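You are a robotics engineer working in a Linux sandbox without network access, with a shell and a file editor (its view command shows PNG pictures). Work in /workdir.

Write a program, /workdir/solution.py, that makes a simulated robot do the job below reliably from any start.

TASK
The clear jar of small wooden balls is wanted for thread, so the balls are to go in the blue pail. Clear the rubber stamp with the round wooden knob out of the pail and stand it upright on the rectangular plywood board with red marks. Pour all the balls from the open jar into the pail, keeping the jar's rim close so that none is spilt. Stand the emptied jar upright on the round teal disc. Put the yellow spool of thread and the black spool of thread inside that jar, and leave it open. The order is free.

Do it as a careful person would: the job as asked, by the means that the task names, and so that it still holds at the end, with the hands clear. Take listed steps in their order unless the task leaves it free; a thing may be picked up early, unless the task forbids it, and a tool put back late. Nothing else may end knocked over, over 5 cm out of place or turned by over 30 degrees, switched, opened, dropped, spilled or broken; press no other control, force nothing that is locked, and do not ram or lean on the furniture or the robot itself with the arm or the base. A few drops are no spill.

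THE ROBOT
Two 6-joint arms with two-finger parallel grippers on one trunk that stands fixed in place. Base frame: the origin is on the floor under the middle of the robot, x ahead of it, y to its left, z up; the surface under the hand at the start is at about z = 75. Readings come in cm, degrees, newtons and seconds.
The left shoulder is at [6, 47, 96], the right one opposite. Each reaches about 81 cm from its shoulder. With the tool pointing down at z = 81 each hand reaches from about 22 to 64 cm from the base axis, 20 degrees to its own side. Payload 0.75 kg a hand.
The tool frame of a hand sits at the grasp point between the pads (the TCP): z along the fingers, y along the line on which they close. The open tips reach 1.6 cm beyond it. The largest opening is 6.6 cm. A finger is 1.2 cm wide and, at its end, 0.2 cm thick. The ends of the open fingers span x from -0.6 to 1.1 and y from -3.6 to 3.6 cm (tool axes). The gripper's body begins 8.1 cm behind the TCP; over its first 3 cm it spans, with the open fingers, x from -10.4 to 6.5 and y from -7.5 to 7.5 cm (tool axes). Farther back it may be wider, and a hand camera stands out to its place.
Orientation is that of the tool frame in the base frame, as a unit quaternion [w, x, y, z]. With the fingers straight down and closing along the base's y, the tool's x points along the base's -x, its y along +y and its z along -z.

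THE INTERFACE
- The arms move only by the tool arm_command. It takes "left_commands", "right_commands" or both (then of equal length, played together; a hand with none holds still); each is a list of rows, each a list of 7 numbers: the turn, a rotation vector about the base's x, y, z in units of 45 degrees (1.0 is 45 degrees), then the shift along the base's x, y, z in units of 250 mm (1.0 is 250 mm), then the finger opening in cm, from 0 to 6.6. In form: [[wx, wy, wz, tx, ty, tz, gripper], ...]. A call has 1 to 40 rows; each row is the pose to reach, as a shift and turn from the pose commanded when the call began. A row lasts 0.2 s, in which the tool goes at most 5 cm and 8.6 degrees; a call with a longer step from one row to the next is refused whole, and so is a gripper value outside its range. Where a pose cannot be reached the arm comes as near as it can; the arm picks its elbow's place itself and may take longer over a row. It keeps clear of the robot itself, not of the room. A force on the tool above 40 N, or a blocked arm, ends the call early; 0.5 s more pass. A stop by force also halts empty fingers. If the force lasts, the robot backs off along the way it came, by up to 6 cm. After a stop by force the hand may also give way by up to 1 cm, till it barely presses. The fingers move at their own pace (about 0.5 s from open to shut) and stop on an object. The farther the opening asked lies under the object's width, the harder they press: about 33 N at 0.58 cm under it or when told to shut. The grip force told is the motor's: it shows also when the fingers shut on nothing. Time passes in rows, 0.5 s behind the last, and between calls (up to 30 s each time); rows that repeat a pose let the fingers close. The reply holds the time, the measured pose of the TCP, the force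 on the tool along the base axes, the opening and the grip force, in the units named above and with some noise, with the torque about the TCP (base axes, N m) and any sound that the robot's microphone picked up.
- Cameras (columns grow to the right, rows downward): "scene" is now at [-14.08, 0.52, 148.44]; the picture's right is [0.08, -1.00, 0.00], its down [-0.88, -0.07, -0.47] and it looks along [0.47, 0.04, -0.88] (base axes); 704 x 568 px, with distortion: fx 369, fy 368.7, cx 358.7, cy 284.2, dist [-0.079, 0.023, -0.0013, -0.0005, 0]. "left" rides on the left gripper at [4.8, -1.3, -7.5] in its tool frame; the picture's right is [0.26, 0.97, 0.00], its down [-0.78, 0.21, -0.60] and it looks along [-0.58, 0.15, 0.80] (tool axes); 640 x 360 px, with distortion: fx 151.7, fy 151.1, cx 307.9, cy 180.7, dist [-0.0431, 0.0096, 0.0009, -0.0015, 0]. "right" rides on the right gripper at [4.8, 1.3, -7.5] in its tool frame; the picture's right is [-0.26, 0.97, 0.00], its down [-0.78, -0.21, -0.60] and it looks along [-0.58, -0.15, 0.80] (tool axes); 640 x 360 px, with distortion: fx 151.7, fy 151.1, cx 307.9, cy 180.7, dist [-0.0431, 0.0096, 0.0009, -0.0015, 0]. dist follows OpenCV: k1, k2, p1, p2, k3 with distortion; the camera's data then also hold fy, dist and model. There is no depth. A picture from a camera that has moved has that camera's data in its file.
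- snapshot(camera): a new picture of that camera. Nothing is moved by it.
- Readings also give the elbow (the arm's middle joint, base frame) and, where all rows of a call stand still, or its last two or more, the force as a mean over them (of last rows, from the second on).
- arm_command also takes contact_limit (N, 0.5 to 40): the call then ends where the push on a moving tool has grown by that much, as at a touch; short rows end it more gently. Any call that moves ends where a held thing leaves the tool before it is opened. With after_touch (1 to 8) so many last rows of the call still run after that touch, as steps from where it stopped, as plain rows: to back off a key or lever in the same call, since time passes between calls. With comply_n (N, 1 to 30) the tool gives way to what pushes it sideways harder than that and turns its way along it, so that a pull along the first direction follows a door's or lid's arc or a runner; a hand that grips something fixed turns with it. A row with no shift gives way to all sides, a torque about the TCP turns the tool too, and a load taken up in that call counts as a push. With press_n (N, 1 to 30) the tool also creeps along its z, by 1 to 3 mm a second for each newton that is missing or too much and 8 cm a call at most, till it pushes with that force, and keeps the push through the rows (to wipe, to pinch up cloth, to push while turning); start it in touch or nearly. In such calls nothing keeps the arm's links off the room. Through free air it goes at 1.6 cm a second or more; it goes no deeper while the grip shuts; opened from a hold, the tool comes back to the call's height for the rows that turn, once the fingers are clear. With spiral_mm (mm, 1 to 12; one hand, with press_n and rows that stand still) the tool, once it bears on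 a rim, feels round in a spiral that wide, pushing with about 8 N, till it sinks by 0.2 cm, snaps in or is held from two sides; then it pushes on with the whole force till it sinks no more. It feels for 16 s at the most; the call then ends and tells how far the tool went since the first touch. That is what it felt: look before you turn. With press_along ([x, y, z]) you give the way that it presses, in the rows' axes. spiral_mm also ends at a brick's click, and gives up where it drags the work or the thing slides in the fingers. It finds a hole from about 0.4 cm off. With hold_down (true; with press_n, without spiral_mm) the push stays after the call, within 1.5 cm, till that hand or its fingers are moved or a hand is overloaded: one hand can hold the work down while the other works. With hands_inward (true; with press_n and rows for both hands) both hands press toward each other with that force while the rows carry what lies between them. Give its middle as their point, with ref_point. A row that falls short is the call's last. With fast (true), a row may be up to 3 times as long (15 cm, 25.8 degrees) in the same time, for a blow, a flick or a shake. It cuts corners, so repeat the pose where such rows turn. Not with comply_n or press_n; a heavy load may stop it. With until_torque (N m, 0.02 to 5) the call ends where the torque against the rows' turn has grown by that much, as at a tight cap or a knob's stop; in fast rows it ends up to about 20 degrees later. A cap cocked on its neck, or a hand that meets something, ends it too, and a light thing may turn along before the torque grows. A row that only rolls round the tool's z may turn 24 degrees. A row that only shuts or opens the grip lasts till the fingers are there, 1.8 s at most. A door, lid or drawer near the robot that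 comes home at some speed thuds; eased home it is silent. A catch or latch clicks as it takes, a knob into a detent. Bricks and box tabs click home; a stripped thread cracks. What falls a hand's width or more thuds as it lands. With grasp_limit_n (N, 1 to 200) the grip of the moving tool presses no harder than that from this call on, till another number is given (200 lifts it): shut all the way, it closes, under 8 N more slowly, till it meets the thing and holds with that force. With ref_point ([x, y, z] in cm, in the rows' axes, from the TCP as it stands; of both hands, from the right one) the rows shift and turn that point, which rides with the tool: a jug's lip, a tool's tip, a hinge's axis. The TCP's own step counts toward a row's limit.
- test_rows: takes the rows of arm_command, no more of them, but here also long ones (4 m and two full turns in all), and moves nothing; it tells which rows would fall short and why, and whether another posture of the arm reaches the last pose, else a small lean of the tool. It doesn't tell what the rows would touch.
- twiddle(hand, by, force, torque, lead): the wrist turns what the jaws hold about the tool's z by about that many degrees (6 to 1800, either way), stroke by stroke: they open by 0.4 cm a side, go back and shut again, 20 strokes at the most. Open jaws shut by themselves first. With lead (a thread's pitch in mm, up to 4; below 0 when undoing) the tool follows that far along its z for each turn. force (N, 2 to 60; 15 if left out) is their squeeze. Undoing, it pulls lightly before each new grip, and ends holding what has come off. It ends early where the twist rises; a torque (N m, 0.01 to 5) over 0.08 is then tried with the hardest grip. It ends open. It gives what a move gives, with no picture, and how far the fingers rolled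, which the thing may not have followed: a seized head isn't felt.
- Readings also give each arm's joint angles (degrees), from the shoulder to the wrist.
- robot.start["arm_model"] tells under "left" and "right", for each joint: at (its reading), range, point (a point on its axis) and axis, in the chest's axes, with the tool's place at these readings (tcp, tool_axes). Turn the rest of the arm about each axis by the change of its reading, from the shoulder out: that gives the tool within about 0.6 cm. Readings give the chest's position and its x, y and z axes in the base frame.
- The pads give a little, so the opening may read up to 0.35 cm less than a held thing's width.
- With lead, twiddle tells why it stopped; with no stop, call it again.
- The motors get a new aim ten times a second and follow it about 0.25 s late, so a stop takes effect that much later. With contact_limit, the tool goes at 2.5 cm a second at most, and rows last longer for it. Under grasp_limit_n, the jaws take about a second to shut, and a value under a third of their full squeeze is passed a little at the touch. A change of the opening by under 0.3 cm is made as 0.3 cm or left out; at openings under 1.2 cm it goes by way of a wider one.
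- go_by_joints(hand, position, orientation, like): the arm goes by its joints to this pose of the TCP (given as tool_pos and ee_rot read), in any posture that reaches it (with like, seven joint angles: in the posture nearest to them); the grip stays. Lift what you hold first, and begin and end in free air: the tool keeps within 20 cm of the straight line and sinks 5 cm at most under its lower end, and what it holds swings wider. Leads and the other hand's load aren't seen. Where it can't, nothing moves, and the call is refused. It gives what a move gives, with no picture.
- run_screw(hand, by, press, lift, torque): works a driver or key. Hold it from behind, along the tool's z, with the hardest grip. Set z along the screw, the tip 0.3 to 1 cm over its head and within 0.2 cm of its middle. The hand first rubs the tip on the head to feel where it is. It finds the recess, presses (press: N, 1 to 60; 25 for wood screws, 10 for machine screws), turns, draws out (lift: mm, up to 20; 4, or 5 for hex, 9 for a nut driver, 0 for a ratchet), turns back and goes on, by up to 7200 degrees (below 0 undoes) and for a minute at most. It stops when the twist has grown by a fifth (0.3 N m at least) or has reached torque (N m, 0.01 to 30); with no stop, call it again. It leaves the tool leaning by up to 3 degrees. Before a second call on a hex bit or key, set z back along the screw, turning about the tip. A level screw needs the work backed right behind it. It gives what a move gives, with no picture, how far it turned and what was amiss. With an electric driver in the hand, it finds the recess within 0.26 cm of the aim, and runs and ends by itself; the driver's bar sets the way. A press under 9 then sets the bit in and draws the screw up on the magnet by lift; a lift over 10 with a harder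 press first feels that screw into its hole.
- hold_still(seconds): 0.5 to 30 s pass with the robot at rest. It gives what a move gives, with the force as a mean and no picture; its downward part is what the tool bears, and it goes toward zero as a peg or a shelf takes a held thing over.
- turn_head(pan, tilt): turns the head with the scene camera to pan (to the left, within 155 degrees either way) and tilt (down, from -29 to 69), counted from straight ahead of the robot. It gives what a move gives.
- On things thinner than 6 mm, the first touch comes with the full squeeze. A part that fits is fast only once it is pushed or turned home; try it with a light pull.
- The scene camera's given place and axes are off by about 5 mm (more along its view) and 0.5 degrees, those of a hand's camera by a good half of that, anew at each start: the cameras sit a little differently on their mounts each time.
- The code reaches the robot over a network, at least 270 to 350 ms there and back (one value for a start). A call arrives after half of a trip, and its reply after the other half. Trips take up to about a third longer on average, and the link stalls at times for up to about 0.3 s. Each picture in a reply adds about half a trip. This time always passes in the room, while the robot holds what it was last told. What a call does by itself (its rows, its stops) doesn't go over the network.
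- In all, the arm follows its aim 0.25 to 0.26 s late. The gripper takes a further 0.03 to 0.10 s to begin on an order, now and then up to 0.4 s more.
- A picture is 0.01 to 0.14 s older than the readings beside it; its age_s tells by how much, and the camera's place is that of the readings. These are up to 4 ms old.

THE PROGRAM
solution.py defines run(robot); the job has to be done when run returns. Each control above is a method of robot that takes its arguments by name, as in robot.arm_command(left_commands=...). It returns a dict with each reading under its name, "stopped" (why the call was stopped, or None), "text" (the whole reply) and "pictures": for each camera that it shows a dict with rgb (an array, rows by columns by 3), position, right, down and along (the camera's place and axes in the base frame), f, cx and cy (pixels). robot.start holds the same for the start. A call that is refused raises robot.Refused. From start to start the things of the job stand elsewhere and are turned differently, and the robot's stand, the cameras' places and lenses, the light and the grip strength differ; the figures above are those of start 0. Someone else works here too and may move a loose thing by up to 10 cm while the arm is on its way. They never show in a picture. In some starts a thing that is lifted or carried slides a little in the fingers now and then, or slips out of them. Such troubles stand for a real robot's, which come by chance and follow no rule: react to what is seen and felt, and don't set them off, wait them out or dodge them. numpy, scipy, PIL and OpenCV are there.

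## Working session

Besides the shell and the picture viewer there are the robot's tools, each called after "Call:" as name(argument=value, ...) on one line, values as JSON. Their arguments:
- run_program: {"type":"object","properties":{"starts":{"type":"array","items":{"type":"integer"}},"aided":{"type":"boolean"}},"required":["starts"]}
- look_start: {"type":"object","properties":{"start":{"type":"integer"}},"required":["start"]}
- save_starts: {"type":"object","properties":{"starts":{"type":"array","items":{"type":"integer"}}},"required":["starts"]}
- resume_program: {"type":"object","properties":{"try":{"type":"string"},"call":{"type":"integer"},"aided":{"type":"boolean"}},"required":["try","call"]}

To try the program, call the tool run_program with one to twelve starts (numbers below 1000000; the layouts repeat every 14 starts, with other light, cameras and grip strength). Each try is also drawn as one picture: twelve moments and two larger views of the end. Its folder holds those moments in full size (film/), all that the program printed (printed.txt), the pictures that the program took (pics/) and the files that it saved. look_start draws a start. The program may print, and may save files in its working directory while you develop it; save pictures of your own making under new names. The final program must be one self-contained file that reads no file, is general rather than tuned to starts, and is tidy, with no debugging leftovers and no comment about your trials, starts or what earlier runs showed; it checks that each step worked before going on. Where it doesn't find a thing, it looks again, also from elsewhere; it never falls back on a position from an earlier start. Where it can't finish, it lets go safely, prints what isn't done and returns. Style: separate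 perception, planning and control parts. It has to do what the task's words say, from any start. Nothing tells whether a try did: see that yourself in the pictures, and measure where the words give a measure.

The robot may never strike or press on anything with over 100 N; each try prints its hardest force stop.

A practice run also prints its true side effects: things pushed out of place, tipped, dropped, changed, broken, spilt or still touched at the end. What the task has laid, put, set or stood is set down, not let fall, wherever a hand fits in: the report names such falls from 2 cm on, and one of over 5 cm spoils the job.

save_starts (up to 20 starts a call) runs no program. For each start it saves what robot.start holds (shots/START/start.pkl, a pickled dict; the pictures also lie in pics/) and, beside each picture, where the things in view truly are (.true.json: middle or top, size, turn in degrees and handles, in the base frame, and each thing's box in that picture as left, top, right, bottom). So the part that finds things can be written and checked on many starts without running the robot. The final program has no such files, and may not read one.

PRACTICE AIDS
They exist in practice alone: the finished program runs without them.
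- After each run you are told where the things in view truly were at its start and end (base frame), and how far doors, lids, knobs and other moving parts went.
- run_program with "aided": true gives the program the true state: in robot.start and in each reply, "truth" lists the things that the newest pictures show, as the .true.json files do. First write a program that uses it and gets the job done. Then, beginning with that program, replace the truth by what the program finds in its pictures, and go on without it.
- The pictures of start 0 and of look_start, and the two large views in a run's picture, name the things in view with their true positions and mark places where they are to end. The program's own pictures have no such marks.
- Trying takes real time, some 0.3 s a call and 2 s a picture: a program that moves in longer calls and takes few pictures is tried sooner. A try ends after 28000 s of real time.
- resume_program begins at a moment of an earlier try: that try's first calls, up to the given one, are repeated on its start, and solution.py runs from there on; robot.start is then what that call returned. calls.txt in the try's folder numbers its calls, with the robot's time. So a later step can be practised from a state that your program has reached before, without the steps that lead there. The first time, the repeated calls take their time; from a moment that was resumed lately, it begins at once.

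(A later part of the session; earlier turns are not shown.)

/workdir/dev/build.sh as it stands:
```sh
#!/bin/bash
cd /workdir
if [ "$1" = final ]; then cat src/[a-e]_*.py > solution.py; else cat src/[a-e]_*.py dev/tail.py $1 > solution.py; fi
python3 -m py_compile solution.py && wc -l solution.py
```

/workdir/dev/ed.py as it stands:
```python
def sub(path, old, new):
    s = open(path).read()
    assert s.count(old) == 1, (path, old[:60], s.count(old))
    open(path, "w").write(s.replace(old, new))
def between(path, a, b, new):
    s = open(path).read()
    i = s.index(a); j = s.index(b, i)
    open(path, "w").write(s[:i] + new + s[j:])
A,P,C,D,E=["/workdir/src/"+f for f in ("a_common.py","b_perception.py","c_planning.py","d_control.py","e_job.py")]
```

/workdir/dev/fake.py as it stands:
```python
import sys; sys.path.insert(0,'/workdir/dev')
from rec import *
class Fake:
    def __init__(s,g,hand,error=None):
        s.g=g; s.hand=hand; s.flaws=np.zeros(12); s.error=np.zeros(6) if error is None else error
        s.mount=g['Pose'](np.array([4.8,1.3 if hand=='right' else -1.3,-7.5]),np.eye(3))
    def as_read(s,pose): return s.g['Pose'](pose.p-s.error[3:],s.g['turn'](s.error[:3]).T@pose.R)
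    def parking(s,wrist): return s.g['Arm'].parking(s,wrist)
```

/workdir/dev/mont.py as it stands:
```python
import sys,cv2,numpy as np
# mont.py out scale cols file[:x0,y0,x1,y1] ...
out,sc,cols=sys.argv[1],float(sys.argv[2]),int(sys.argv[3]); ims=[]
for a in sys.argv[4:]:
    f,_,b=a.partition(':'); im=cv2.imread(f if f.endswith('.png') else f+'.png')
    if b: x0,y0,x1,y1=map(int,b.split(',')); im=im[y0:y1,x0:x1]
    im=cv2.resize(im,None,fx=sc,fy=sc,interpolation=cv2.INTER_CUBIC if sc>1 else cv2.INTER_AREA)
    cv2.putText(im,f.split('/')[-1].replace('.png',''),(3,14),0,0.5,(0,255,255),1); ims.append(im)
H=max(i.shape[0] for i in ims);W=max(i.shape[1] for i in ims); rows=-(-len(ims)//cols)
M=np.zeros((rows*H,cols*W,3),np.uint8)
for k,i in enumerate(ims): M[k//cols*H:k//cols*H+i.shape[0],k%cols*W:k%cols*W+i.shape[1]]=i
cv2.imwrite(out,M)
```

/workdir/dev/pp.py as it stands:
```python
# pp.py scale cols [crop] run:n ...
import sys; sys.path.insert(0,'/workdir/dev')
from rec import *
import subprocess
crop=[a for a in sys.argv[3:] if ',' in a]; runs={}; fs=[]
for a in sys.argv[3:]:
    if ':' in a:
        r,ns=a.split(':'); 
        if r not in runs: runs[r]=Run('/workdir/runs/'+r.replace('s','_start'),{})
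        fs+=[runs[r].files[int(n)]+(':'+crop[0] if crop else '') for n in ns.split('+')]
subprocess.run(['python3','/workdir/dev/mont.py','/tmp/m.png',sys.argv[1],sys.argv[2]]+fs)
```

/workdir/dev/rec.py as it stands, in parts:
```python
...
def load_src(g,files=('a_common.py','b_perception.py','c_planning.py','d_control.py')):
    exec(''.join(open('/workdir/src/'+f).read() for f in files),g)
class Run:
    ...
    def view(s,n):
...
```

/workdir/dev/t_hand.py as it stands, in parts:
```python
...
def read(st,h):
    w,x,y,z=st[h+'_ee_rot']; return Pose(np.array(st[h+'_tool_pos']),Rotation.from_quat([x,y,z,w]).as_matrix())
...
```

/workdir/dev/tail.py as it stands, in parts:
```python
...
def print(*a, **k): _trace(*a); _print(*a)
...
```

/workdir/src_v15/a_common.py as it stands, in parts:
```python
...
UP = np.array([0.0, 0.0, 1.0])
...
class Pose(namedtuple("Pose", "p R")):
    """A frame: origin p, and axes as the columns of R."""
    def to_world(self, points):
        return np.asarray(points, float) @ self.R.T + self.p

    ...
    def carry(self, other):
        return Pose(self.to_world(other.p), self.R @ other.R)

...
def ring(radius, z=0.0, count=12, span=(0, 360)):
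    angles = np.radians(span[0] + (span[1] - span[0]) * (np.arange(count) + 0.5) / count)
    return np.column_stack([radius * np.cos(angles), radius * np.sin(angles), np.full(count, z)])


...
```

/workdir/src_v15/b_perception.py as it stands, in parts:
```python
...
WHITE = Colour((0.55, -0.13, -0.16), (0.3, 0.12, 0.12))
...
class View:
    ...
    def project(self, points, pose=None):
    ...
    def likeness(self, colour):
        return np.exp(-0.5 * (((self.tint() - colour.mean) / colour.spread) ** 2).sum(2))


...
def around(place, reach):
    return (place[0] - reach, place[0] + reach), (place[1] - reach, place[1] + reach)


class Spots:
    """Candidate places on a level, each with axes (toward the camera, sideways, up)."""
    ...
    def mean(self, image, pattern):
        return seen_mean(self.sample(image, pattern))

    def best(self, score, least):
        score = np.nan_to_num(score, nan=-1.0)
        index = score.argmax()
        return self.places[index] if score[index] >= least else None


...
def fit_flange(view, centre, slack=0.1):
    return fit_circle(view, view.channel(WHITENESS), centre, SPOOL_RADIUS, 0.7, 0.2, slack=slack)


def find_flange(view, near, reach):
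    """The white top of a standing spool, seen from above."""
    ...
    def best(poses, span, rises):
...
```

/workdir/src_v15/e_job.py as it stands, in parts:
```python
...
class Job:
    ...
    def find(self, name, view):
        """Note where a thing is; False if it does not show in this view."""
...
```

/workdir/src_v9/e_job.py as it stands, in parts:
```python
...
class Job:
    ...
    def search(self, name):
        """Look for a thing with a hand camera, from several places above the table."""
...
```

```bash
cd /workdir; cat runs/02[234]_start*/trace.txt | grep find_flange | sed -e 's/.*scale=np.float64(\([0-9.]*\)).*support=np.float64(\([0-9.]*\)).*/\1 \2/' | awk '{printf "%.2f/%.2f\n",$1,$2}' | sort | tr '\n' ' '; echo; awk '/^#215 /{p=1} /^#219 /{p=0} p' runs/024_start47/trace.txt | cut -c1-170; python dev/pp.py 1.0 2 024s47:97+197+200+215
```

```text
0.00/0.00 0.00/0.00 0.00/0.00 0.73/0.56 0.97/1.00 0.98/0.85 0.98/1.00 0.99/0.81 0.99/0.83 0.99/0.86 0.99/0.89 0.99/0.93 0.99/0.99 0.99/0.99 0.99/1.00 0.99/1.00 0.99/1.00 0.99/1.00 0.99/1.00 0.99/1.00 0.99/1.00 0.99/1.00 0.99/1.00 1.00/0.89 1.00/0.96 1.00/0.99 1.00/1.00 1.00/1.00 1.00/1.00 1.00/1.00 1.00/1.00 1.00/1.00 1.00/1.00 1.00/1.00 1.00/1.00 1.00/1.00 1.00/1.00 1.00/1.00 1.00/1.00 1.00/1.00 1.00/1.00 1.00/1.00 1.00/1.00 1.00/1.00 1.00/1.00 1.00/1.00 1.00/1.00 1.00/1.00 1.00/1.00 1.00/1.00 1.00/1.00 1.00/1.00 1.00/1.00 1.00/1.00 1.00/1.00 1.00/1.00 1.00/1.00 1.00/1.00 1.00/1.00 1.00/1.00 1.00/1.00 1.00/1.00 1.00/1.00 1.00/1.00 1.00/1.00 1.00/1.00 1.01/0.61 1.01/0.72 1.01/0.99 1.01/1.00 1.01/1.00 1.01/1.00 1.01/1.00 1.01/1.00 1.01/1.00 1.01/1.00 1.01/1.00 1.01/1.00 1.01/1.00 1.01/1.00 1.01/1.00 1.01/1.00 1.01/1.00 1.01/1.00 1.01/1.00 1.01/1.00 1.01/1.00 1.01/1.00 1.01/1.00 1.01/1.00 1.02/0.58 1.02/0.75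 1.02/0.78 1.02/0.78 1.02/0.81 1.02/0.99 1.02/1.00 1.02/1.00 1.02/1.00 1.02/1.00 1.02/1.00 1.02/1.00 1.02/1.00 1.02/1.00 1.03/0.62 1.03/1.00 1.03/1.00 1.03/1.00 1.03/1.00 1.04/1.00 
#215 stow/take/look snapshot right
   . find_flange Circle(centre=array([ 45.78, -17.98,  79.3 ]), scale=np.float64(1.0009199132696989), support=np.float64(1.0))
#216 t399 stow/take/settle r 2 rows d[-0.02 -0.17 -2.31] g4.8 -> [ 44.86 -18.47  80.37] F[2. 2. 5.] w4.8
#217 t400 take/grasp/set_opening r 2 rows d[0. 0. 0.] g0.0 -> [ 44.86 -18.55  80.22] F[-5. -4.  6.] w2.64
#218 t402 stow/take/withdraw r 6 rows d[-0.16  0.09  9.14] g0.0 -> [ 44.27 -18.83  87.13] F[ 0.  0. -9.] w2.64
```

View /tmp/m.png

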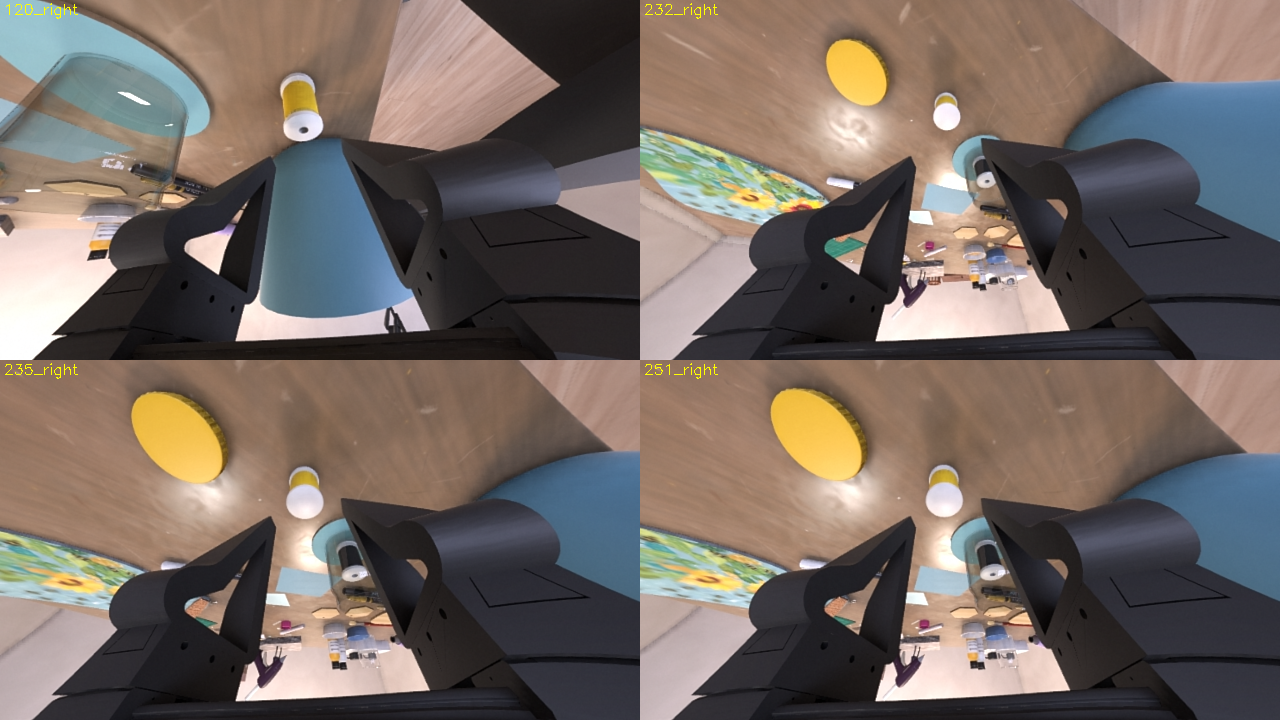

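```bash
cd /workdir; python - <<'E'
import sys; sys.path.insert(0,'/workdir/dev')
from ed import *
between(P,'def find_flange(','def find_full_jar','''def find_flange(view, near, reach):
    """The white top of a standing spool, seen from above; only one of its ends has a hole."""
    white = view.likeness(WHITE)
    spots = Spots(view, around(near, reach), 0.15, near[2])
    face = spots.mean(white, ring(0.9)) - spots.mean(white, ring(1.8, count=16)) / 2
    places = spots.best(face - spots.mean(white, ring(0.1, count=3)) / 2, 0.25), spots.best(face, 0.4)
    flanges = [fit_flange(view, place) for place in places if place is not None]
    return max((flange for flange in flanges if flange.support > 0.55 and abs(flange.scale - 1) < 0.15),
               key=lambda flange: flange.support, default=None)


''')
E
cat > /tmp/w/fl.py <<'E'
import sys; sys.path.insert(0,'/workdir/dev')
from fake import *
load_src(globals())
for path in sorted(glob.glob('/workdir/runs/02[34]_start*')):
    r=Run(path,globals()); tr=open(path+'/trace.txt').read().split('\n'); out=[]
    for i,l in enumerate(tr):
        m=re.search(r'find_flange Circle\(centre=array\(\[(.*?)\]\), scale=np.float64\((.*?)\), support=np.float64\((.*?)\)',l)
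        if m:
            k=i
            while not tr[k].startswith('#'): k-=1
            n=int(tr[k].split()[0][1:]); v=r.view(n); c=np.array(eval(m[1]))
            if n==200 and '47' in path: c=np.array([45.9,-17.95,79.3])
            f=find_flange(v,c+[.4,.3,0],1.5)
            out.append('None' if f is None else '%.2f/%.2f(%.2f)'%(np.linalg.norm(f.centre-c),f.support,float(m[3])))
    print(path[-11:],*out)
E
python /tmp/w/fl.py; grep -v "sink\|settle\|find_pail\|fit_board\|find_disc\|thread_area\|find_spool\|jar" runs/024_start48/trace.txt | cut -c1-170 | sed -n 1,75p | grep -v "(40, 0)\|(52, 0)\|(64, 0)\|(76, 0)\|(60, 90)\|(80, 90)"
```

```text
023_start36 0.00/1.00(1.00) 0.01/1.00(1.00) 0.00/1.00(1.00) 0.01/1.00(1.00) 0.00/1.00(1.00)
023_start39 0.00/1.00(1.00) 0.00/1.00(1.00) 0.00/1.00(1.00) 0.00/0.81(0.81)
023_start43
023_start44 0.00/1.00(1.00) 0.00/1.00(1.00) 0.00/1.00(1.00) 0.00/1.00(1.00)
023_start46 0.01/1.00(1.00) 0.00/1.00(1.00) 0.01/1.00(1.00) 0.01/1.00(1.00)
023_start47 0.00/1.00(1.00) 0.00/0.78(0.78) 0.00/1.00(1.00) 0.00/1.00(1.00)
023_start48 0.00/0.99(0.99) 0.00/1.00(1.00) 0.01/1.00(1.00) 0.00/1.00(1.00)
023_start50 0.00/1.00(1.00) 0.00/1.00(1.00) 0.00/1.00(1.00) 0.00/0.60(0.61)
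023_start53 0.00/1.00(1.00) 0.00/0.94(0.93) 0.01/1.00(1.00) 0.00/1.00(1.00) 0.00/0.88(0.86)
023_start61 0.00/1.00(1.00) 0.00/0.78(0.78) 0.00/1.00(1.00) 0.00/1.00(1.00)
023_start62 0.00/0.99(0.99) 0.00/1.00(1.00) 0.00/1.00(1.00) 0.00/1.00(1.00)
023_start64 0.00/1.00(1.00) 0.00/1.00(1.00) 0.00/1.00(1.00) 0.00/0.60(0.58)
024_start28 0.01/1.00(1.00) 0.00/0.89(0.89) 0.00/1.00(1.00) 0.00/1.00(1.00) 0.01/1.00(1.00)
024_start30 0.00/1.00(1.00) 0.01/1.00(1.00) 0.00/1.00(1.00) 0.00/1.00(1.00)
024_start31 0.00/1.00(1.00) 0.00/1.00(1.00) 0.00/1.00(1.00) 0.00/1.00(1.00)
024_start32 0.00/1.00(1.00) 0.00/1.00(1.00) 0.00/1.00(1.00) 0.00/1.00(1.00)
024_start35 0.00/1.00(1.00) 0.00/1.00(1.00) 0.00/1.00(1.00) 0.00/1.00(1.00)
024_start37 0.00/1.00(1.00) 0.00/1.00(1.00) 0.00/1.00(1.00) 0.00/1.00(1.00)
024_start40 0.00/1.00(1.00) 0.01/0.85(0.83) 0.01/1.00(1.00) 0.00/1.00(1.00)
024_start43 0.01/1.00(1.00) 0.00/0.85(0.85) 0.01/1.00(1.00) 0.01/1.00(1.00)
024_start47 0.00/1.00(1.00) 0.01/0.81(0.81) 0.01/0.99(0.99) 0.00/0.96(0.96) 0.00/1.00(1.00) 0.14/1.00(0.56) 0.00/1.00(1.00) 0.00/1.00(1.00)
024_start48 0.00/0.99(0.99) 0.00/1.00(1.00) 0.00/1.00(1.00) 0.00/1.00(1.00)
024_start53 0.01/1.00(1.00) 0.01/1.00(1.00) 0.00/1.00(1.00) 0.00/0.89(0.89)
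024_start64 0.00/0.99(0.99) 0.01/1.00(1.00) 0.01/1.00(1.00) 0.00/0.72(0.72)
#1 t1  r turn_head -> [ 25.39 -14.07 116.69] F[-2. -5. -5.] w6.6
#2 t5 look_around/park/travel l 14 rows d[ 2.59 37.34 -4.62] g6.6 -> [ 30.06  47.16 112.46] F[12. -1. 10.] w6.6
#3 t8 look_around/park/travel r 13 rows d[  4.63 -32.93  -4.68] g6.6 -> [ 30.26 -46.93 112.3 ] F[12.  1. 10.] w6.6
#4 work/look_around/head_view snapshot scene
#5 t14 clear_stamp/seek_stamp/look_down l 12 rows d[  6.88 -26.71 -10.46] g6.6 -> [ 36.7   20.74 102.74] F[ 1. -1.  8.] w6.6
#6 seek_stamp/look_down/look snapshot left
   . located [-1.08 -1.21 -3.42] [0.31 0.31 0.92] moved [-1.08 -1.21 -3.42] [0.31 0.31 0.92] dq [-0.  -0.1 -0.1  0.7 -1.  -3.2] 
   . find_rim [36.38 18.26 93.07]
   . match_body stamp (0.844, array([36.47, 18.08, 75.  ]), (0, 0))
   . match_body stamp (0.417, array([42.36, 18.33, 78.35]), (90, 0))
   . match_body stamp (0.495, array([40.86, 20.93, 78.76]), (109, 90))
#9 clear_stamp/take/look snapshot left
   . match_body stamp (0.802, array([36.51, 18.12, 75.6 ]), (0, 0))
#12 clear_stamp/take/look snapshot left
   . match_body stamp (0.74, array([36.68, 17.92, 75.2 ]), (0, 0))
#14 t32 take/grasp/set_opening l 2 rows d[0. 0. 0.] g0.0 -> [36.47 17.64 82.32] F[-7.  5.  5.] w2.99
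#15 t34 clear_stamp/take/withdraw l 4 rows d[0.04 0.   6.51] g0.0 -> [36.08 18.13 86.86] F[ 5. -3.  2.] w0.0 stopped in row 4 (left hand): the held thing left the tool; t
#16 t35 take/withdraw/check_hold r hold_still -> [ 30.1  -46.94 112.2 ] F[-1. -0. -2.] w6.6
Setback: the stamp slipped out of the fingers.
#17 t37 work/recover/withdraw l 3 rows d[ 0.03 -0.    5.  ] g0.0 -> [35.9  18.32 90.58] F[ -2.   2. -10.] w0.0
#18 t41 look_around/park/travel l 17 rows d[-6.39 28.23 21.33] g0.0 -> [ 30.49  46.04 113.59] F[11. -2.  8.] w0.0
#19 t42 look_around/park/travel l 2 rows d[-0.98  0.51 -1.68] g0.0 -> [ 29.28  46.49 111.83] F[12. -1. 10.] w0.0
#20 work/look_around/head_view snapshot scene
#21 t48 clear_stamp/seek_stamp/look_down l 12 rows d[  7.36 -26.18 -10.06] g6.6 -> [ 36.27  20.43 102.27] F[ 1. -2.  7.] w6.6
#22 seek_stamp/look_down/look snapshot left
   . located [-1.07 -1.27 -3.74] [0.26 0.55 0.5 ] moved [ 0.05 -0.2  -0.26] [-0.04  0.25  0.26] dq [ 0.  -0.2 -0.1  0.7 -0.9 -3.2] 
   . find_rim [36.44 18.63 92.68]
   . match_body stamp (0.837, array([36.4 , 19.04, 75.  ]), (0, 0))
   . match_body stamp (0.427, array([34.07, 12.92, 75.55]), (90, 0))
   . match_body stamp (0.492, array([40.56, 22.43, 78.36]), (109, 90))
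#24 clear_stamp/take/look snapshot left
   . match_body stamp (0.804, array([36.44, 19.11, 75.4 ]), (0, 0))
#26 clear_stamp/take/look snapshot left
   . match_body stamp (0.783, array([36.37, 19.04, 75.4 ]), (0, 0))
#28 t64 take/grasp/set_opening l 2 rows d[0. 0. 0.] g0.0 -> [36.1  18.44 82.38] F[ 3. -3.  6.] w2.99
#29 t66 clear_stamp/take/withdraw l 4 rows d[0.04 0.   6.47] g0.0 -> [35.77 18.79 87.13] F[ 7. -7.  2.] w0.0 stopped in row 4 (left hand): the held thing left the tool; t
#30 t67 take/withdraw/check_hold r hold_still -> [ 30.09 -46.95 112.21] F[-1. -1. -0.] w6.6
Setback: the stamp slipped out of the fingers.
#31 t69 work/recover/withdraw l 3 rows d[ 0.03 -0.    5.  ] g0.0 -> [35.56 19.01 90.9 ] F[-2.  2. -9.] w0.0
#32 t73 look_around/park/travel l 16 rows d[-6.   27.31 21.04] g0.0 -> [ 30.4   45.84 113.42] F[12. -2.  9.] w0.0
#33 t74 look_around/park/travel l 2 rows d[-0.84  0.48 -1.48] g0.0 -> [ 29.48  46.36 111.98] F[12. -1.  9.] w0.0
#34 work/look_around/head_view snapshot scene
#35 t79 clear_stamp/seek_stamp/look_down l 12 rows d[  7.07 -26.13 -10.2 ] g6.6 -> [ 36.21  20.41 102.43] F[ 2. -1.  7.] w6.6
#36 seek_stamp/look_down/look snapshot left
   . located [-1.06 -1.38 -3.85] [0.26 0.65 0.36] moved [-0.   -0.12 -0.1 ] [0.01 0.1  0.14] dq [-0.  -0.2 -0.1  0.7 -0.9 -3.2] 
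   . find_rim [36.38 18.87 92.56]
   . match_body stamp (0.8, array([36.01, 19.79, 75.  ]), (0, 0))
   . match_body stamp (0.444, array([33.46, 14.41, 78.35]), (90, 0))
   . match_body stamp (0.462, array([39.95, 23.55, 79.96]), (109, 90))
#37 t92 clear_stamp/take/travel l 22 rows d[-0.35 -1.    0.16] g5.4 -> [ 35.61  19.3  101.92] F[-13.  13.  -7.] w5.41
#38 t95 clear_stamp/take/travel l 7 rows d[ 0.14  0.05 -8.4 ] g5.4 -> [35.9  19.32 93.85] F[ 2. -3.  6.] w5.41
#40 clear_stamp/take/look snapshot left
   . match_body stamp (0.838, array([36.43, 19.58, 75.6 ]), (0, 0))
#42 clear_stamp/take/look snapshot left
   . match_body stamp (0.811, array([36.27, 19.62, 75.2 ]), (0, 0))
#44 t102 take/grasp/set_opening l 2 rows d[0. 0. 0.] g0.0 -> [36.07 19.34 82.46] F[-5.  5.  6.] w2.99
#45 t103 clear_stamp/take/withdraw l 4 rows d[ 0.02 -0.01  6.53] g0.0 -> [35.77 19.72 86.98] F[-1.  1. -9.] w2.99
```

```bash
cd /workdir; cat > /tmp/w/empty.py <<'E'
import sys; sys.path.insert(0,'/workdir/dev')
from fake import *
load_src(globals())
tiles=[]
for path in sorted(glob.glob(f'/workdir/runs/{sys.argv[1]}_start*')):
    r=Run(path,globals()); n=r.find('stand_jar/look')[-1]; v=r.view(n)
    c=v.project(v.tool.carry(Pose(*v.held[2])).to_world(4*UP)).astype(int)
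    im=np.pad(v.rgb,((200,200),(200,200),(0,0)))[c[1]+80:c[1]+320,c[0]+90:c[0]+310]
    im=cv2.resize(np.ascontiguousarray(im[::-1,::-1,::-1]).astype(np.uint8),None,fx=1.4,fy=1.4); cv2.putText(im,path[-7:],(3,14),0,.5,(0,255,255)); tiles.append(im)
while len(tiles)%4: tiles.append(tiles[0]*0)
cv2.imwrite('/tmp/m.png',np.vstack([np.hstack(tiles[i:i+4]) for i in range(0,len(tiles),4)]))
E
python /tmp/w/empty.py 024; grep -h "ball_area" runs/024_start*/trace.txt | tr '\n' ' '
```

```text
   . ball_area 0.0    . ball_area 0.0    . ball_area 0.0    . ball_area 0.0    . ball_area 0.0    . ball_area 0.0    . ball_area 0.0    . ball_area 0.0    . ball_area 0.0    . ball_area 0.0    . ball_area 0.0    . ball_area 0.0 
```

View /tmp/m.png

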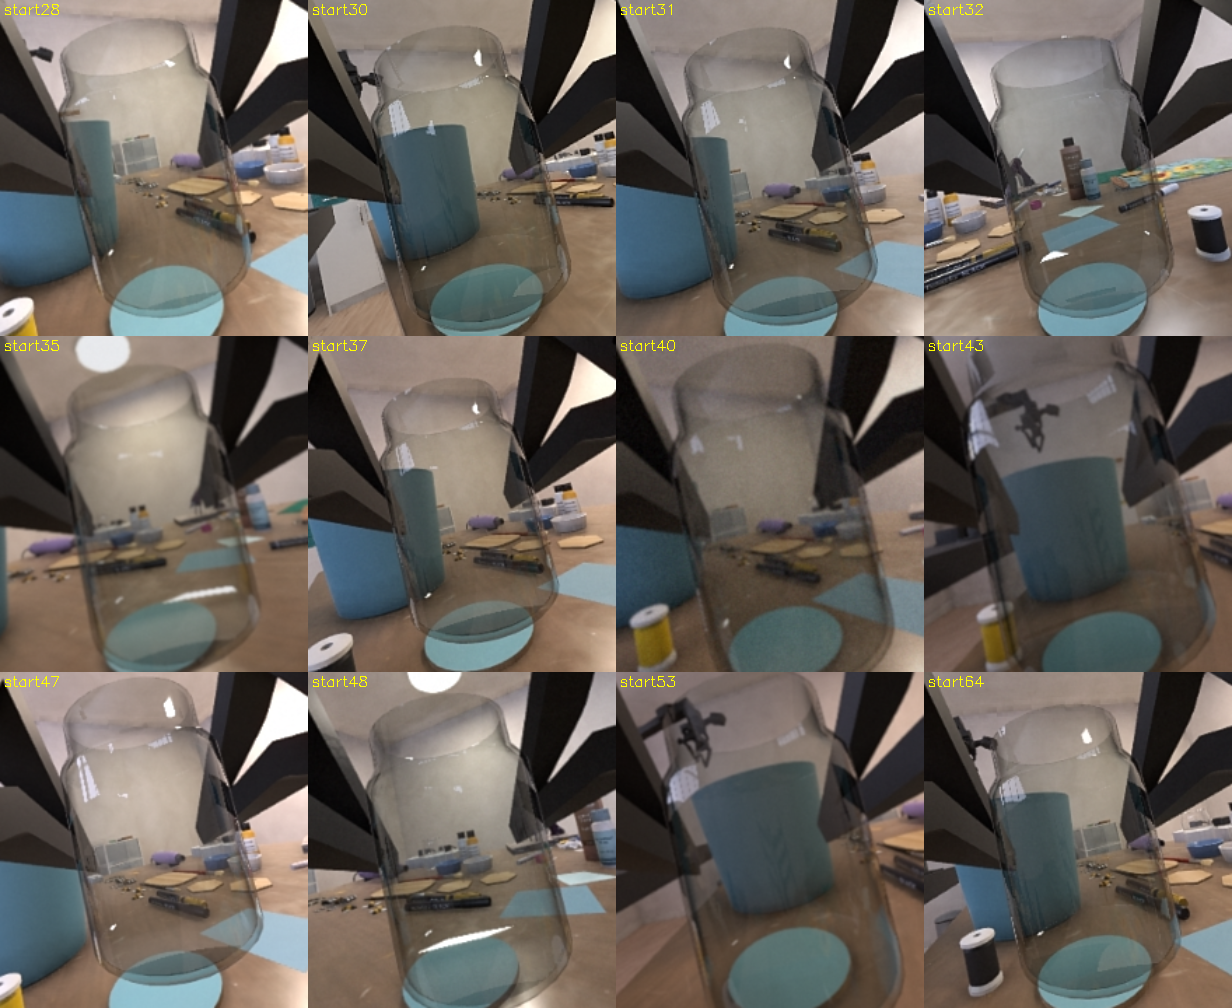

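```bash
cd /workdir; dev/build.sh final; awk 'length>110' solution.py; grep -n "open(\|pickle\|truth\|note(" solution.py; python -m pyflakes solution.py 2>&1 | head; rm -rf src_v16; cp -r src src_v16; md5sum solution.py
```

```text
1758 solution.py
python3.13: No module named pyflakes
5e22b536bb71b82f0be798e2ba2a71c3  solution.py
```

Call:
run_program(starts=[70,71,72,73,74,75,76,77,78,79,80,81])

```text
start 70: the program ran to its end; ended at 261 s after 147 calls; force stops 0; side effects: none; picture: runs/025_start70/film.png
truly, at the start (base frame, cm): price stamp middle [33.3, 2.9, 79.3], turned 14.0 degrees; plywood offcut middle [38.2, 24.9, 75.3], turned -58.0 degrees; craft ball jar middle [44.6, -37.4, 79.0], turned 88.0 degrees; slop pail middle [33.3, 2.9, 83.5], turned 14.0 degrees; teal wooden round middle [40.1, -15.0, 75.2], turned 83.0 degrees; thread spool middle [29.7, -14.0, 77.1], turned 68.0 degrees; thread spool middle [37.5, -30.6, 77.1], turned -92.0 degrees; craft ball jar lid middle [35.0, -38.0, 75.6], turned -90.0 degrees
truly, at the end (base frame, cm): price stamp middle [37.9, 24.8, 79.5], turned 40.0 degrees; plywood offcut middle [38.1, 24.9, 75.3], turned -58.0 degrees; craft ball jar middle [40.4, -14.8, 79.5], turned 114.0 degrees; slop pail middle [33.2, 2.9, 83.5], turned 14.0 degrees; teal wooden round middle [40.1, -15.0, 75.3], turned 83.0 degrees; thread spool middle [40.6, -14.6, 78.0], turned 46.0 degrees; thread spool middle [40.4, -14.8, 82.3], turned -77.0 degrees; craft ball jar lid middle [35.0, -38.0, 75.6], turned -90.0 degrees; battery box lid middle [52.3, 45.5, 76.9], turned to -0.0 degrees (shut 0.0, open 150.0); fairy light switch middle [52.2, 41.6, 77.0], slid to 0.0 (shut 0.0, open 0.6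); fairy light battery box middle [52.5, 44.7, 75.9], turned -90.0 degrees; white marker cap middle [53.2, -41.3, 75.8], turned 2.0 degrees; white paint marker middle [53.0, -35.9, 75.7], turned 2.0 degrees
truly, parts that move: battery box lid turns from 0 (shut) to 150 (open) degrees: -0 at the start, -0 to -0 on the way, -0 at the end; fairy light switch slides from 0 (shut) to 6 (open) mm: 0 at the start, 0 to 0 on the way, 0 at the end; decoupage glue bottle flip lid turns from 0 (shut) to 165 (open) degrees: -0 at the start, -0 to -0 on the way, -0 at the end; brown paint bottle flip lid turns from 0 (shut) to 165 (open) degrees: -0 at the start, -0 to -0 on the way, -0 at the end
The job is done.

start 71: the program ran to its end; ended at 278 s after 155 calls; force stops 0; side effects: none; picture: runs/025_start71/film.png
truly, at the start (base frame, cm): price stamp middle [41.7, 8.9, 79.3], turned 4.0 degrees; plywood offcut middle [43.2, 33.9, 75.3], turned 38.0 degrees; craft ball jar middle [54.5, -20.1, 79.0], turned -83.0 degrees; slop pail middle [41.7, 8.9, 83.5], turned 4.0 degrees; teal wooden round middle [45.5, -8.3, 75.2], turned -1.0 degrees; thread spool middle [37.4, -8.0, 77.1], turned -150.0 degrees; thread spool middle [41.5, -21.0, 77.1], turned 27.0 degrees; craft ball jar lid middle [45.0, -28.0, 75.6], turned -90.0 degrees
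truly, at the end (base frame, cm): price stamp middle [43.0, 33.9, 79.5], turned 31.0 degrees; plywood offcut middle [43.1, 33.9, 75.3], turned 38.0 degrees; craft ball jar middle [45.8, -8.0, 79.5], turned -42.0 degrees; slop pail middle [41.6, 9.0, 83.5], turned 4.0 degrees; teal wooden round middle [45.5, -8.3, 75.3], turned -1.0 degrees; thread spool middle [46.2, -7.4, 78.0], turned -125.0 degrees; thread spool middle [45.9, -7.7, 82.3], turned 35.0 degrees; craft ball jar lid middle [45.0, -28.0, 75.6], turned -90.0 degrees
truly, parts that move: battery box lid turns from 0 (shut) to 150 (open) degrees: -0 at the start, -0 to -0 on the way, -0 at the end; decoupage glue bottle flip lid turns from 0 (shut) to 165 (open) degrees: -0 at the start, -0 to -0 on the way, -0 at the end
The job is done.

start 72: the program ran to its end; ended at 281 s after 157 calls; force stops 0; side effects: none; picture: runs/025_start72/film.png
truly, at the start (base frame, cm): price stamp middle [36.5, 9.1, 79.3], turned -74.0 degrees; plywood offcut middle [45.9, 34.3, 75.3], turned 127.0 degrees; craft ball jar middle [48.3, -33.0, 79.0], turned -158.0 degrees; slop pail middle [36.5, 9.1, 83.5], turned -74.0 degrees; teal wooden round middle [33.9, -10.7, 75.2], turned 93.0 degrees; thread spool middle [37.8, -22.3, 77.1], turned 25.0 degrees; thread spool middle [49.8, -24.1, 77.1], turned 43.0 degrees; craft ball jar lid middle [40.0, -33.0, 75.6], turned -90.0 degrees
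truly, at the end (base frame, cm): price stamp middle [45.8, 33.8, 79.5], turned -41.0 degrees; plywood offcut middle [46.0, 34.4, 75.3], turned 127.0 degrees; craft ball jar middle [33.8, -10.8, 79.5], turned -104.0 degrees; slop pail middle [36.3, 9.3, 83.5], turned -74.0 degrees; teal wooden round middle [33.9, -10.7, 75.3], turned 93.0 degrees; thread spool middle [33.6, -11.0, 78.0], turned 39.0 degrees; thread spool middle [33.5, -10.9, 82.3], turned 66.0 degrees; craft ball jar lid middle [40.0, -33.0, 75.6], turned -90.0 degrees; fairy light switch middle [57.2, 46.6, 77.0], slid to 0.0 (shut 0.0, open 0.6); battery box lid middle [57.3, 50.5, 76.9], turned to -0.0 degrees (shut 0.0, open 150.0); fairy light battery box middle [57.5, 49.7, 75.9], turned -90.0 degrees
truly, parts that move: battery box lid turns from 0 (shut) to 150 (open) degrees: -0 at the start, -0 to -0 on the way, -0 at the end; fairy light switch slides from 0 (shut) to 6 (open) mm: 0 at the start, 0 to 0 on the way, 0 at the end; decoupage glue bottle flip lid turns from 0 (shut) to 165 (open) degrees: -0 at the start, -0 to -0 on the way, -0 at the end; brown paint bottle flip lid turns from 0 (shut) to 165 (open) degrees: -0 at the start, -0 to -0 on the way, -0 at the end
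The job is done.

start 73: the program ran to its end; ended at 273 s after 146 calls; force stops 0; side effects: none; picture: runs/025_start73/film.png
truly, at the start (base frame, cm): price stamp middle [42.0, 2.0, 79.3], turned -90.0 degrees; plywood offcut middle [37.7, 22.4, 75.3], turned 75.0 degrees; craft ball jar middle [46.7, -28.1, 79.0], turned 77.0 degrees; slop pail middle [42.0, 2.0, 83.5], turned -90.0 degrees; teal wooden round middle [46.0, -16.7, 75.2], turned -176.0 degrees; thread spool middle [29.4, -18.0, 77.1], turned 17.0 degrees; thread spool middle [33.5, -32.8, 77.1], turned 171.0 degrees
truly, at the end (base frame, cm): price stamp middle [37.6, 21.9, 79.5], turned -77.0 degrees; plywood offcut middle [37.7, 22.4, 75.3], turned 75.0 degrees; craft ball jar middle [45.9, -16.7, 79.5], turned 32.0 degrees; slop pail middle [42.0, 2.0, 83.5], turned -90.0 degrees; teal wooden round middle [46.0, -16.7, 75.3], turned -176.0 degrees; thread spool middle [46.1, -16.8, 78.0], turned 3.0 degrees; thread spool middle [46.0, -16.7, 82.3], turned -179.0 degrees; craft ball jar lid middle [40.0, -38.0, 75.6], turned -90.0 degrees; battery box lid middle [57.3, 45.5, 76.9], turned to -0.0 degrees (shut 0.0, open 150.0); fairy light switch middle [57.2, 41.6, 77.0], slid to 0.0 (shut 0.0, open 0.6); fairy light battery box middle [57.5, 44.7, 75.9], turned -90.0 degrees
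truly, parts that move: battery box lid turns from 0 (shut) to 150 (open) degrees: -0 at the start, -0 to -0 on the way, -0 at the end; fairy light switch slides from 0 (shut) to 6 (open) mm: 0 at the start, 0 to 0 on the way, 0 at the end; decoupage glue bottle flip lid turns from 0 (shut) to 165 (open) degrees: -0 at the start, -0 to -0 on the way, -0 at the end; brown paint bottle flip lid turns from 0 (shut) to 165 (open) degrees: -0 at the start, -0 to -0 on the way, -0 at the end
The job is done.

start 74: the program ran to its end; ended at 274 s after 152 calls; force stops 0; side effects: none; picture: runs/025_start74/film.png
truly, at the start (base frame, cm): price stamp middle [39.2, 17.2, 79.3], turned -85.0 degrees; plywood offcut middle [35.0, 40.4, 75.3], turned 52.0 degrees; craft ball jar middle [48.4, -17.0, 79.0], turned 175.0 degrees; slop pail middle [39.2, 17.2, 83.5], turned -85.0 degrees; teal wooden round middle [43.2, -6.6, 75.2], turned 88.0 degrees; thread spool middle [30.9, -10.1, 77.1], turned -15.0 degrees; thread spool middle [40.8, -18.5, 77.1], turned 53.0 degrees
truly, at the end (base frame, cm): price stamp middle [34.8, 40.3, 79.5], turned -57.0 degrees; plywood offcut middle [35.0, 40.4, 75.3], turned 52.0 degrees; craft ball jar middle [42.4, -6.7, 79.5], turned 57.0 degrees; slop pail middle [39.2, 17.3, 83.5], turned -85.0 degrees; teal wooden round middle [43.2, -6.6, 75.3], turned 88.0 degrees; thread spool middle [42.4, -7.5, 78.0], turned -24.0 degrees; thread spool middle [42.3, -6.8, 82.3], turned 61.0 degrees; craft ball jar lid middle [40.0, -28.0, 75.6], turned -90.0 degrees; battery box lid middle [57.3, 55.5, 76.9], turned to -0.0 degrees (shut 0.0, open 150.0)
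truly, parts that move: battery box lid turns from 0 (shut) to 150 (open) degrees: -0 at the start, -0 to -0 on the way, -0 at the end; decoupage glue bottle flip lid turns from 0 (shut) to 165 (open) degrees: -0 at the start, -0 to -0 on the way, -0 at the end; brown paint bottle flip lid turns from 0 (shut) to 165 (open) degrees: -0 at the start, -0 to -0 on the way, -0 at the end
The job is done.

start 75: the program ran to its end; ended at 291 s after 154 calls; force stops 0; side effects: none; picture: runs/025_start75/film.png
truly, at the start (base frame, cm): price stamp middle [40.6, 7.9, 79.3], turned 88.0 degrees; plywood offcut middle [46.5, 35.1, 75.3], turned -88.0 degrees; craft ball jar middle [54.6, -21.9, 79.0], turned -44.0 degrees; slop pail middle [40.6, 7.9, 83.5], turned 88.0 degrees; teal wooden round middle [50.9, -10.2, 75.2], turned -27.0 degrees; thread spool middle [39.8, -6.6, 77.1], turned -151.0 degrees; thread spool middle [35.3, -17.9, 77.1], turned 76.0 degrees
truly, at the end (base frame, cm): price stamp middle [46.2, 35.1, 79.5], turned 110.0 degrees; plywood offcut middle [46.3, 35.2, 75.3], turned -88.0 degrees; craft ball jar middle [51.7, -10.0, 79.5], turned -32.0 degrees; slop pail middle [40.5, 8.1, 83.5], turned 89.0 degrees; teal wooden round middle [50.9, -10.2, 75.3], turned -27.0 degrees; thread spool middle [52.5, -9.3, 78.0], turned 158.0 degrees; thread spool middle [51.9, -9.9, 82.3], turned 70.0 degrees; craft ball jar lid middle [45.0, -28.0, 75.6], turned -90.0 degrees
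truly, parts that move: battery box lid turns from 0 (shut) to 150 (open) degrees: -0 at the start, -0 to -0 on the way, -0 at the end; decoupage glue bottle flip lid turns from 0 (shut) to 165 (open) degrees: -0 at the start, -0 to -0 on the way, -0 at the end
The job is done.

start 76: the program ran to its end; ended at 283 s after 155 calls; force stops 0; side effects: none; picture: runs/025_start76/film.png
truly, at the start (base frame, cm): price stamp middle [36.0, 17.5, 79.3], turned -94.0 degrees; plywood offcut middle [35.7, 35.8, 75.3], turned -174.0 degrees; craft ball jar middle [49.1, -22.6, 79.0], turned -131.0 degrees; slop pail middle [36.0, 17.5, 83.5], turned -94.0 degrees; teal wooden round middle [44.4, -10.2, 75.2], turned -164.0 degrees; thread spool middle [30.4, -10.5, 77.1], turned -176.0 degrees; thread spool middle [38.3, -23.2, 77.1], turned -80.0 degrees
truly, at the end (base frame, cm): price stamp middle [35.9, 35.7, 79.5], turned -81.0 degrees; plywood offcut middle [35.7, 35.8, 75.3], turned -174.0 degrees; craft ball jar middle [44.6, -9.9, 79.5], turned -165.0 degrees; slop pail middle [36.0, 17.6, 83.5], turned -94.0 degrees; teal wooden round middle [44.4, -10.2, 75.3], turned -164.0 degrees; thread spool middle [44.6, -9.9, 78.0], turned 172.0 degrees; thread spool middle [44.5, -10.1, 82.3], turned -72.0 degrees; craft ball jar lid middle [40.0, -33.0, 75.6], turned -90.0 degrees; battery box lid middle [57.3, 50.5, 76.9], turned to -0.0 degrees (shut 0.0, open 150.0); fairy light battery box middle [57.5, 49.7, 75.9], turned -90.0 degrees
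truly, parts that move: battery box lid turns from 0 (shut) to 150 (open) degrees: -0 at the start, -0 to -0 on the way, -0 at the end; fairy light switch slides from 0 (shut) to 6 (open) mm: 0 at the start, 0 to 0 on the way, 0 at the end; decoupage glue bottle flip lid turns from 0 (shut) to 165 (open) degrees: -0 at the start, -0 to -0 on the way, -0 at the end; brown paint bottle flip lid turns from 0 (shut) to 165 (open) degrees: -0 at the start, -0 to -0 on the way, -0 at the end
The job is done.

start 77: the program ran to its end; ended at 273 s after 151 calls; force stops 0; side effects: none; picture: runs/025_start77/film.png
truly, at the start (base frame, cm): price stamp middle [36.5, 12.2, 79.3], turned -106.0 degrees; plywood offcut middle [41.0, 35.1, 75.3], turned 57.0 degrees; craft ball jar middle [50.2, -34.0, 79.0], turned -2.0 degrees; slop pail middle [36.5, 12.2, 83.5], turned -106.0 degrees; teal wooden round middle [40.3, -12.4, 75.2], turned -113.0 degrees; thread spool middle [29.2, -4.3, 77.1], turned -128.0 degrees; thread spool middle [33.7, -23.3, 77.1], turned -141.0 degrees
truly, at the end (base frame, cm): price stamp middle [40.1, 35.0, 79.5], turned -77.0 degrees; plywood offcut middle [40.7, 35.2, 75.3], turned 57.0 degrees; craft ball jar middle [40.4, -12.2, 79.5], turned 7.0 degrees; slop pail middle [36.5, 12.3, 83.5], turned -106.0 degrees; teal wooden round middle [40.3, -12.4, 75.3], turned -113.0 degrees; thread spool middle [40.7, -11.8, 78.0], turned 156.0 degrees; thread spool middle [40.5, -12.1, 82.3], turned -136.0 degrees; craft ball jar lid middle [40.0, -33.0, 75.6], turned -90.0 degrees; battery box lid middle [57.3, 50.5, 76.9], turned to -0.0 degrees (shut 0.0, open 150.0); fairy light battery box middle [57.5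, 49.7, 75.9], turned -90.0 degrees
truly, parts that move: battery box lid turns from 0 (shut) to 150 (open) degrees: -0 at the start, -0 to -0 on the way, -0 at the end; decoupage glue bottle flip lid turns from 0 (shut) to 165 (open) degrees: -0 at the start, -0 to -0 on the way, -0 at the end; brown paint bottle flip lid turns from 0 (shut) to 165 (open) degrees: -0 at the start, -0 to -0 on the way, -0 at the end
The job is done.

start 78: the program ran to its end; ended at 313 s after 176 calls; force stops 0; side effects: none; picture: runs/025_start78/film.png
truly, at the start (base frame, cm): price stamp middle [42.0, 7.0, 79.3], turned -90.0 degrees; plywood offcut middle [43.9, 35.1, 75.3], turned 100.0 degrees; craft ball jar middle [49.3, -29.3, 79.0], turned 57.0 degrees; slop pail middle [42.0, 7.0, 83.5], turned -90.0 degrees; teal wooden round middle [46.3, -10.5, 75.2], turned 165.0 degrees; thread spool middle [38.6, -24.5, 77.1], turned 2.0 degrees; thread spool middle [37.5, -7.1, 77.1], turned -54.0 degrees
truly, at the end (base frame, cm): price stamp middle [43.6, 34.7, 79.5], turned -60.0 degrees; plywood offcut middle [43.9, 35.1, 75.3], turned 101.0 degrees; craft ball jar middle [46.7, -10.4, 79.5], turned 80.0 degrees; slop pail middle [41.9, 7.3, 83.5], turned -90.0 degrees; teal wooden round middle [46.3, -10.5, 75.3], turned 165.0 degrees; thread spool middle [47.3, -9.7, 78.0], turned 11.0 degrees; thread spool middle [47.5, -9.7, 82.3], turned -25.0 degrees; craft ball jar lid middle [40.0, -33.0, 75.6], turned -90.0 degrees; battery box lid middle [57.3, 50.5, 76.9], turned to -0.0 degrees (shut 0.0, open 150.0); fairy light battery box middle [57.5, 49.7, 75.9], turned -90.0 degrees
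truly, parts that move: battery box lid turns from 0 (shut) to 150 (open) degrees: -0 at the start, -0 to -0 on the way, -0 at the end; decoupage glue bottle flip lid turns from 0 (shut) to 165 (open) degrees: -0 at the start, -0 to -0 on the way, -0 at the end; brown paint bottle flip lid turns from 0 (shut) to 165 (open) degrees: -0 at the start, -0 to -0 on the way, -0 at the end
Setback: the black spool is no longer where it was.
The job is done.

start 79: the program ran to its end; ended at 290 s after 158 calls; force stops 0; side effects: none; picture: runs/025_start79/film.png
truly, at the start (base frame, cm): price stamp middle [47.0, 7.0, 79.3], turned -90.0 degrees; plywood offcut middle [45.6, 31.6, 75.3], turned 59.0 degrees; craft ball jar middle [52.6, -23.4, 79.0], turned -174.0 degrees; slop pail middle [47.0, 7.0, 83.5], turned -90.0 degrees; teal wooden round middle [49.8, -12.1, 75.2], turned -95.0 degrees; thread spool middle [37.1, -21.9, 77.1], turned 11.0 degrees; thread spool middle [39.5, -12.2, 77.1], turned -77.0 degrees
truly, at the end (base frame, cm): price stamp middle [45.2, 31.5, 79.5], turned -66.0 degrees; plywood offcut middle [45.4, 31.7, 75.3], turned 59.0 degrees; craft ball jar middle [49.8, -11.9, 79.5], turned -163.0 degrees; slop pail middle [47.0, 7.1, 83.5], turned -90.0 degrees; teal wooden round middle [49.8, -12.1, 75.3], turned -95.0 degrees; thread spool middle [49.9, -11.9, 78.0], turned 19.0 degrees; thread spool middle [49.8, -11.9, 82.3], turned -64.0 degrees; craft ball jar lid middle [45.0, -33.0, 75.6], turned -90.0 degrees
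truly, parts that move: battery box lid turns from 0 (shut) to 150 (open) degrees: -0 at the start, -0 to -0 on the way, -0 at the end; decoupage glue bottle flip lid turns from 0 (shut) to 165 (open) degrees: -0 at the start, -0 to -0 on the way, -0 at the end; brown paint bottle flip lid turns from 0 (shut) to 165 (open) degrees: -0 at the start, -0 to -0 on the way, -0 at the end
Setback: the yellow spool is no longer where it was.
The job is done.

start 80: the program ran to its end; ended at 261 s after 144 calls; force stops 0; side effects: none; picture: runs/025_start80/film.png
truly, at the start (base frame, cm): price stamp middle [42.0, 12.0, 79.3], turned -90.0 degrees; plywood offcut middle [40.0, 39.3, 75.3], turned 14.0 degrees; craft ball jar middle [49.3, -32.7, 79.0], turned -20.0 degrees; slop pail middle [42.0, 12.0, 83.5], turned -90.0 degrees; teal wooden round middle [45.4, -5.3, 75.2], turned -84.0 degrees; thread spool middle [36.0, -4.7, 77.1], turned 161.0 degrees; thread spool middle [32.6, -16.2, 77.1], turned 131.0 degrees; craft ball jar lid middle [40.0, -28.0, 75.6], turned -90.0 degrees
truly, at the end (base frame, cm): price stamp middle [39.8, 39.2, 79.5], turned -58.0 degrees; plywood offcut middle [39.9, 39.2, 75.3], turned 13.0 degrees; craft ball jar middle [44.8, -5.3, 79.5], turned 32.0 degrees; slop pail middle [41.9, 12.2, 83.5], turned -90.0 degrees; teal wooden round middle [45.4, -5.3, 75.3], turned -84.0 degrees; thread spool middle [45.2, -5.1, 78.0], turned -164.0 degrees; thread spool middle [44.9, -5.5, 82.3], turned 128.0 degrees; craft ball jar lid middle [40.0, -28.0, 75.6], turned -90.0 degrees; battery box lid middle [57.3, 55.5, 76.9], turned to -0.0 degrees (shut 0.0, open 150.0); fairy light battery box middle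 [57.5, 54.7, 75.9], turned -90.0 degrees
truly, parts that move: battery box lid turns from 0 (shut) to 150 (open) degrees: -0 at the start, -0 to -0 on the way, -0 at the end; decoupage glue bottle flip lid turns from 0 (shut) to 165 (open) degrees: -0 at the start, -0 to -0 on the way, -0 at the end; brown paint bottle flip lid turns from 0 (shut) to 165 (open) degrees: -0 at the start, -0 to -0 on the way, -0 at the end
The job is done.

start 81: the program ran to its end; ended at 317 s after 176 calls; force stops 0; side effects: none; picture: runs/025_start81/film.png
truly, at the start (base frame, cm): price stamp middle [47.0, 12.0, 79.3], turned -90.0 degrees; plywood offcut middle [51.1, 41.6, 75.3], turned 86.0 degrees; craft ball jar middle [50.9, -19.8, 79.0], turned 106.0 degrees; slop pail middle [47.0, 12.0, 83.5], turned -90.0 degrees; teal wooden round middle [47.8, -4.8, 75.2], turned 173.0 degrees; thread spool middle [35.2, -10.0, 77.1], turned 11.0 degrees; thread spool middle [44.0, -17.7, 77.1], turned -132.0 degrees
truly, at the end (base frame, cm): price stamp middle [50.8, 41.4, 79.5], turned -58.0 degrees; plywood offcut middle [51.2, 41.6, 75.3], turned 85.0 degrees; craft ball jar middle [48.5, -5.2, 79.5], turned 114.0 degrees; slop pail middle [46.9, 12.1, 83.5], turned -90.0 degrees; teal wooden round middle [47.8, -4.8, 75.3], turned 173.0 degrees; thread spool middle [48.8, -4.9, 78.0], turned 5.0 degrees; thread spool middle [48.8, -4.7, 82.3], turned -126.0 degrees; craft ball jar lid middle [45.0, -28.0, 75.6], turned -90.0 degrees
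truly, parts that move: battery box lid turns from 0 (shut) to 150 (open) degrees: -0 at the start, -0 to -0 on the way, -0 at the end; decoupage glue bottle flip lid turns from 0 (shut) to 165 (open) degrees: -0 at the start, -0 to -0 on the way, -0 at the end; brown paint bottle flip lid turns from 0 (shut) to 165 (open) degrees: -0 at the start, -0 to -0 on the way, -0 at the end
Setback: the yellow spool is no longer where it was.
The job is done.
```

```bash
cd /workdir; cat > /tmp/w/ends.py <<'E'
import sys,glob,cv2,numpy as np
tiles=[]
for path in sorted(glob.glob(f'/workdir/runs/{sys.argv[1]}_start*')):
    f=sorted(glob.glob(path+'/pics/*scene.png'))[-1]; im=cv2.imread(f)[215:375,150:500]
    im=cv2.resize(im,None,fx=1.35,fy=1.35,interpolation=cv2.INTER_CUBIC); cv2.putText(im,path[-8:],(3,14),0,.5,(0,255,255)); tiles.append(im)
while len(tiles)%3: tiles.append(tiles[0]*0)
cv2.imwrite('/tmp/m.png',np.vstack([np.hstack(tiles[i:i+3]) for i in range(0,len(tiles),3)]))
E
python /tmp/w/ends.py 025; md5sum solution.py
```

```text
5e22b536bb71b82f0be798e2ba2a71c3  solution.py
```

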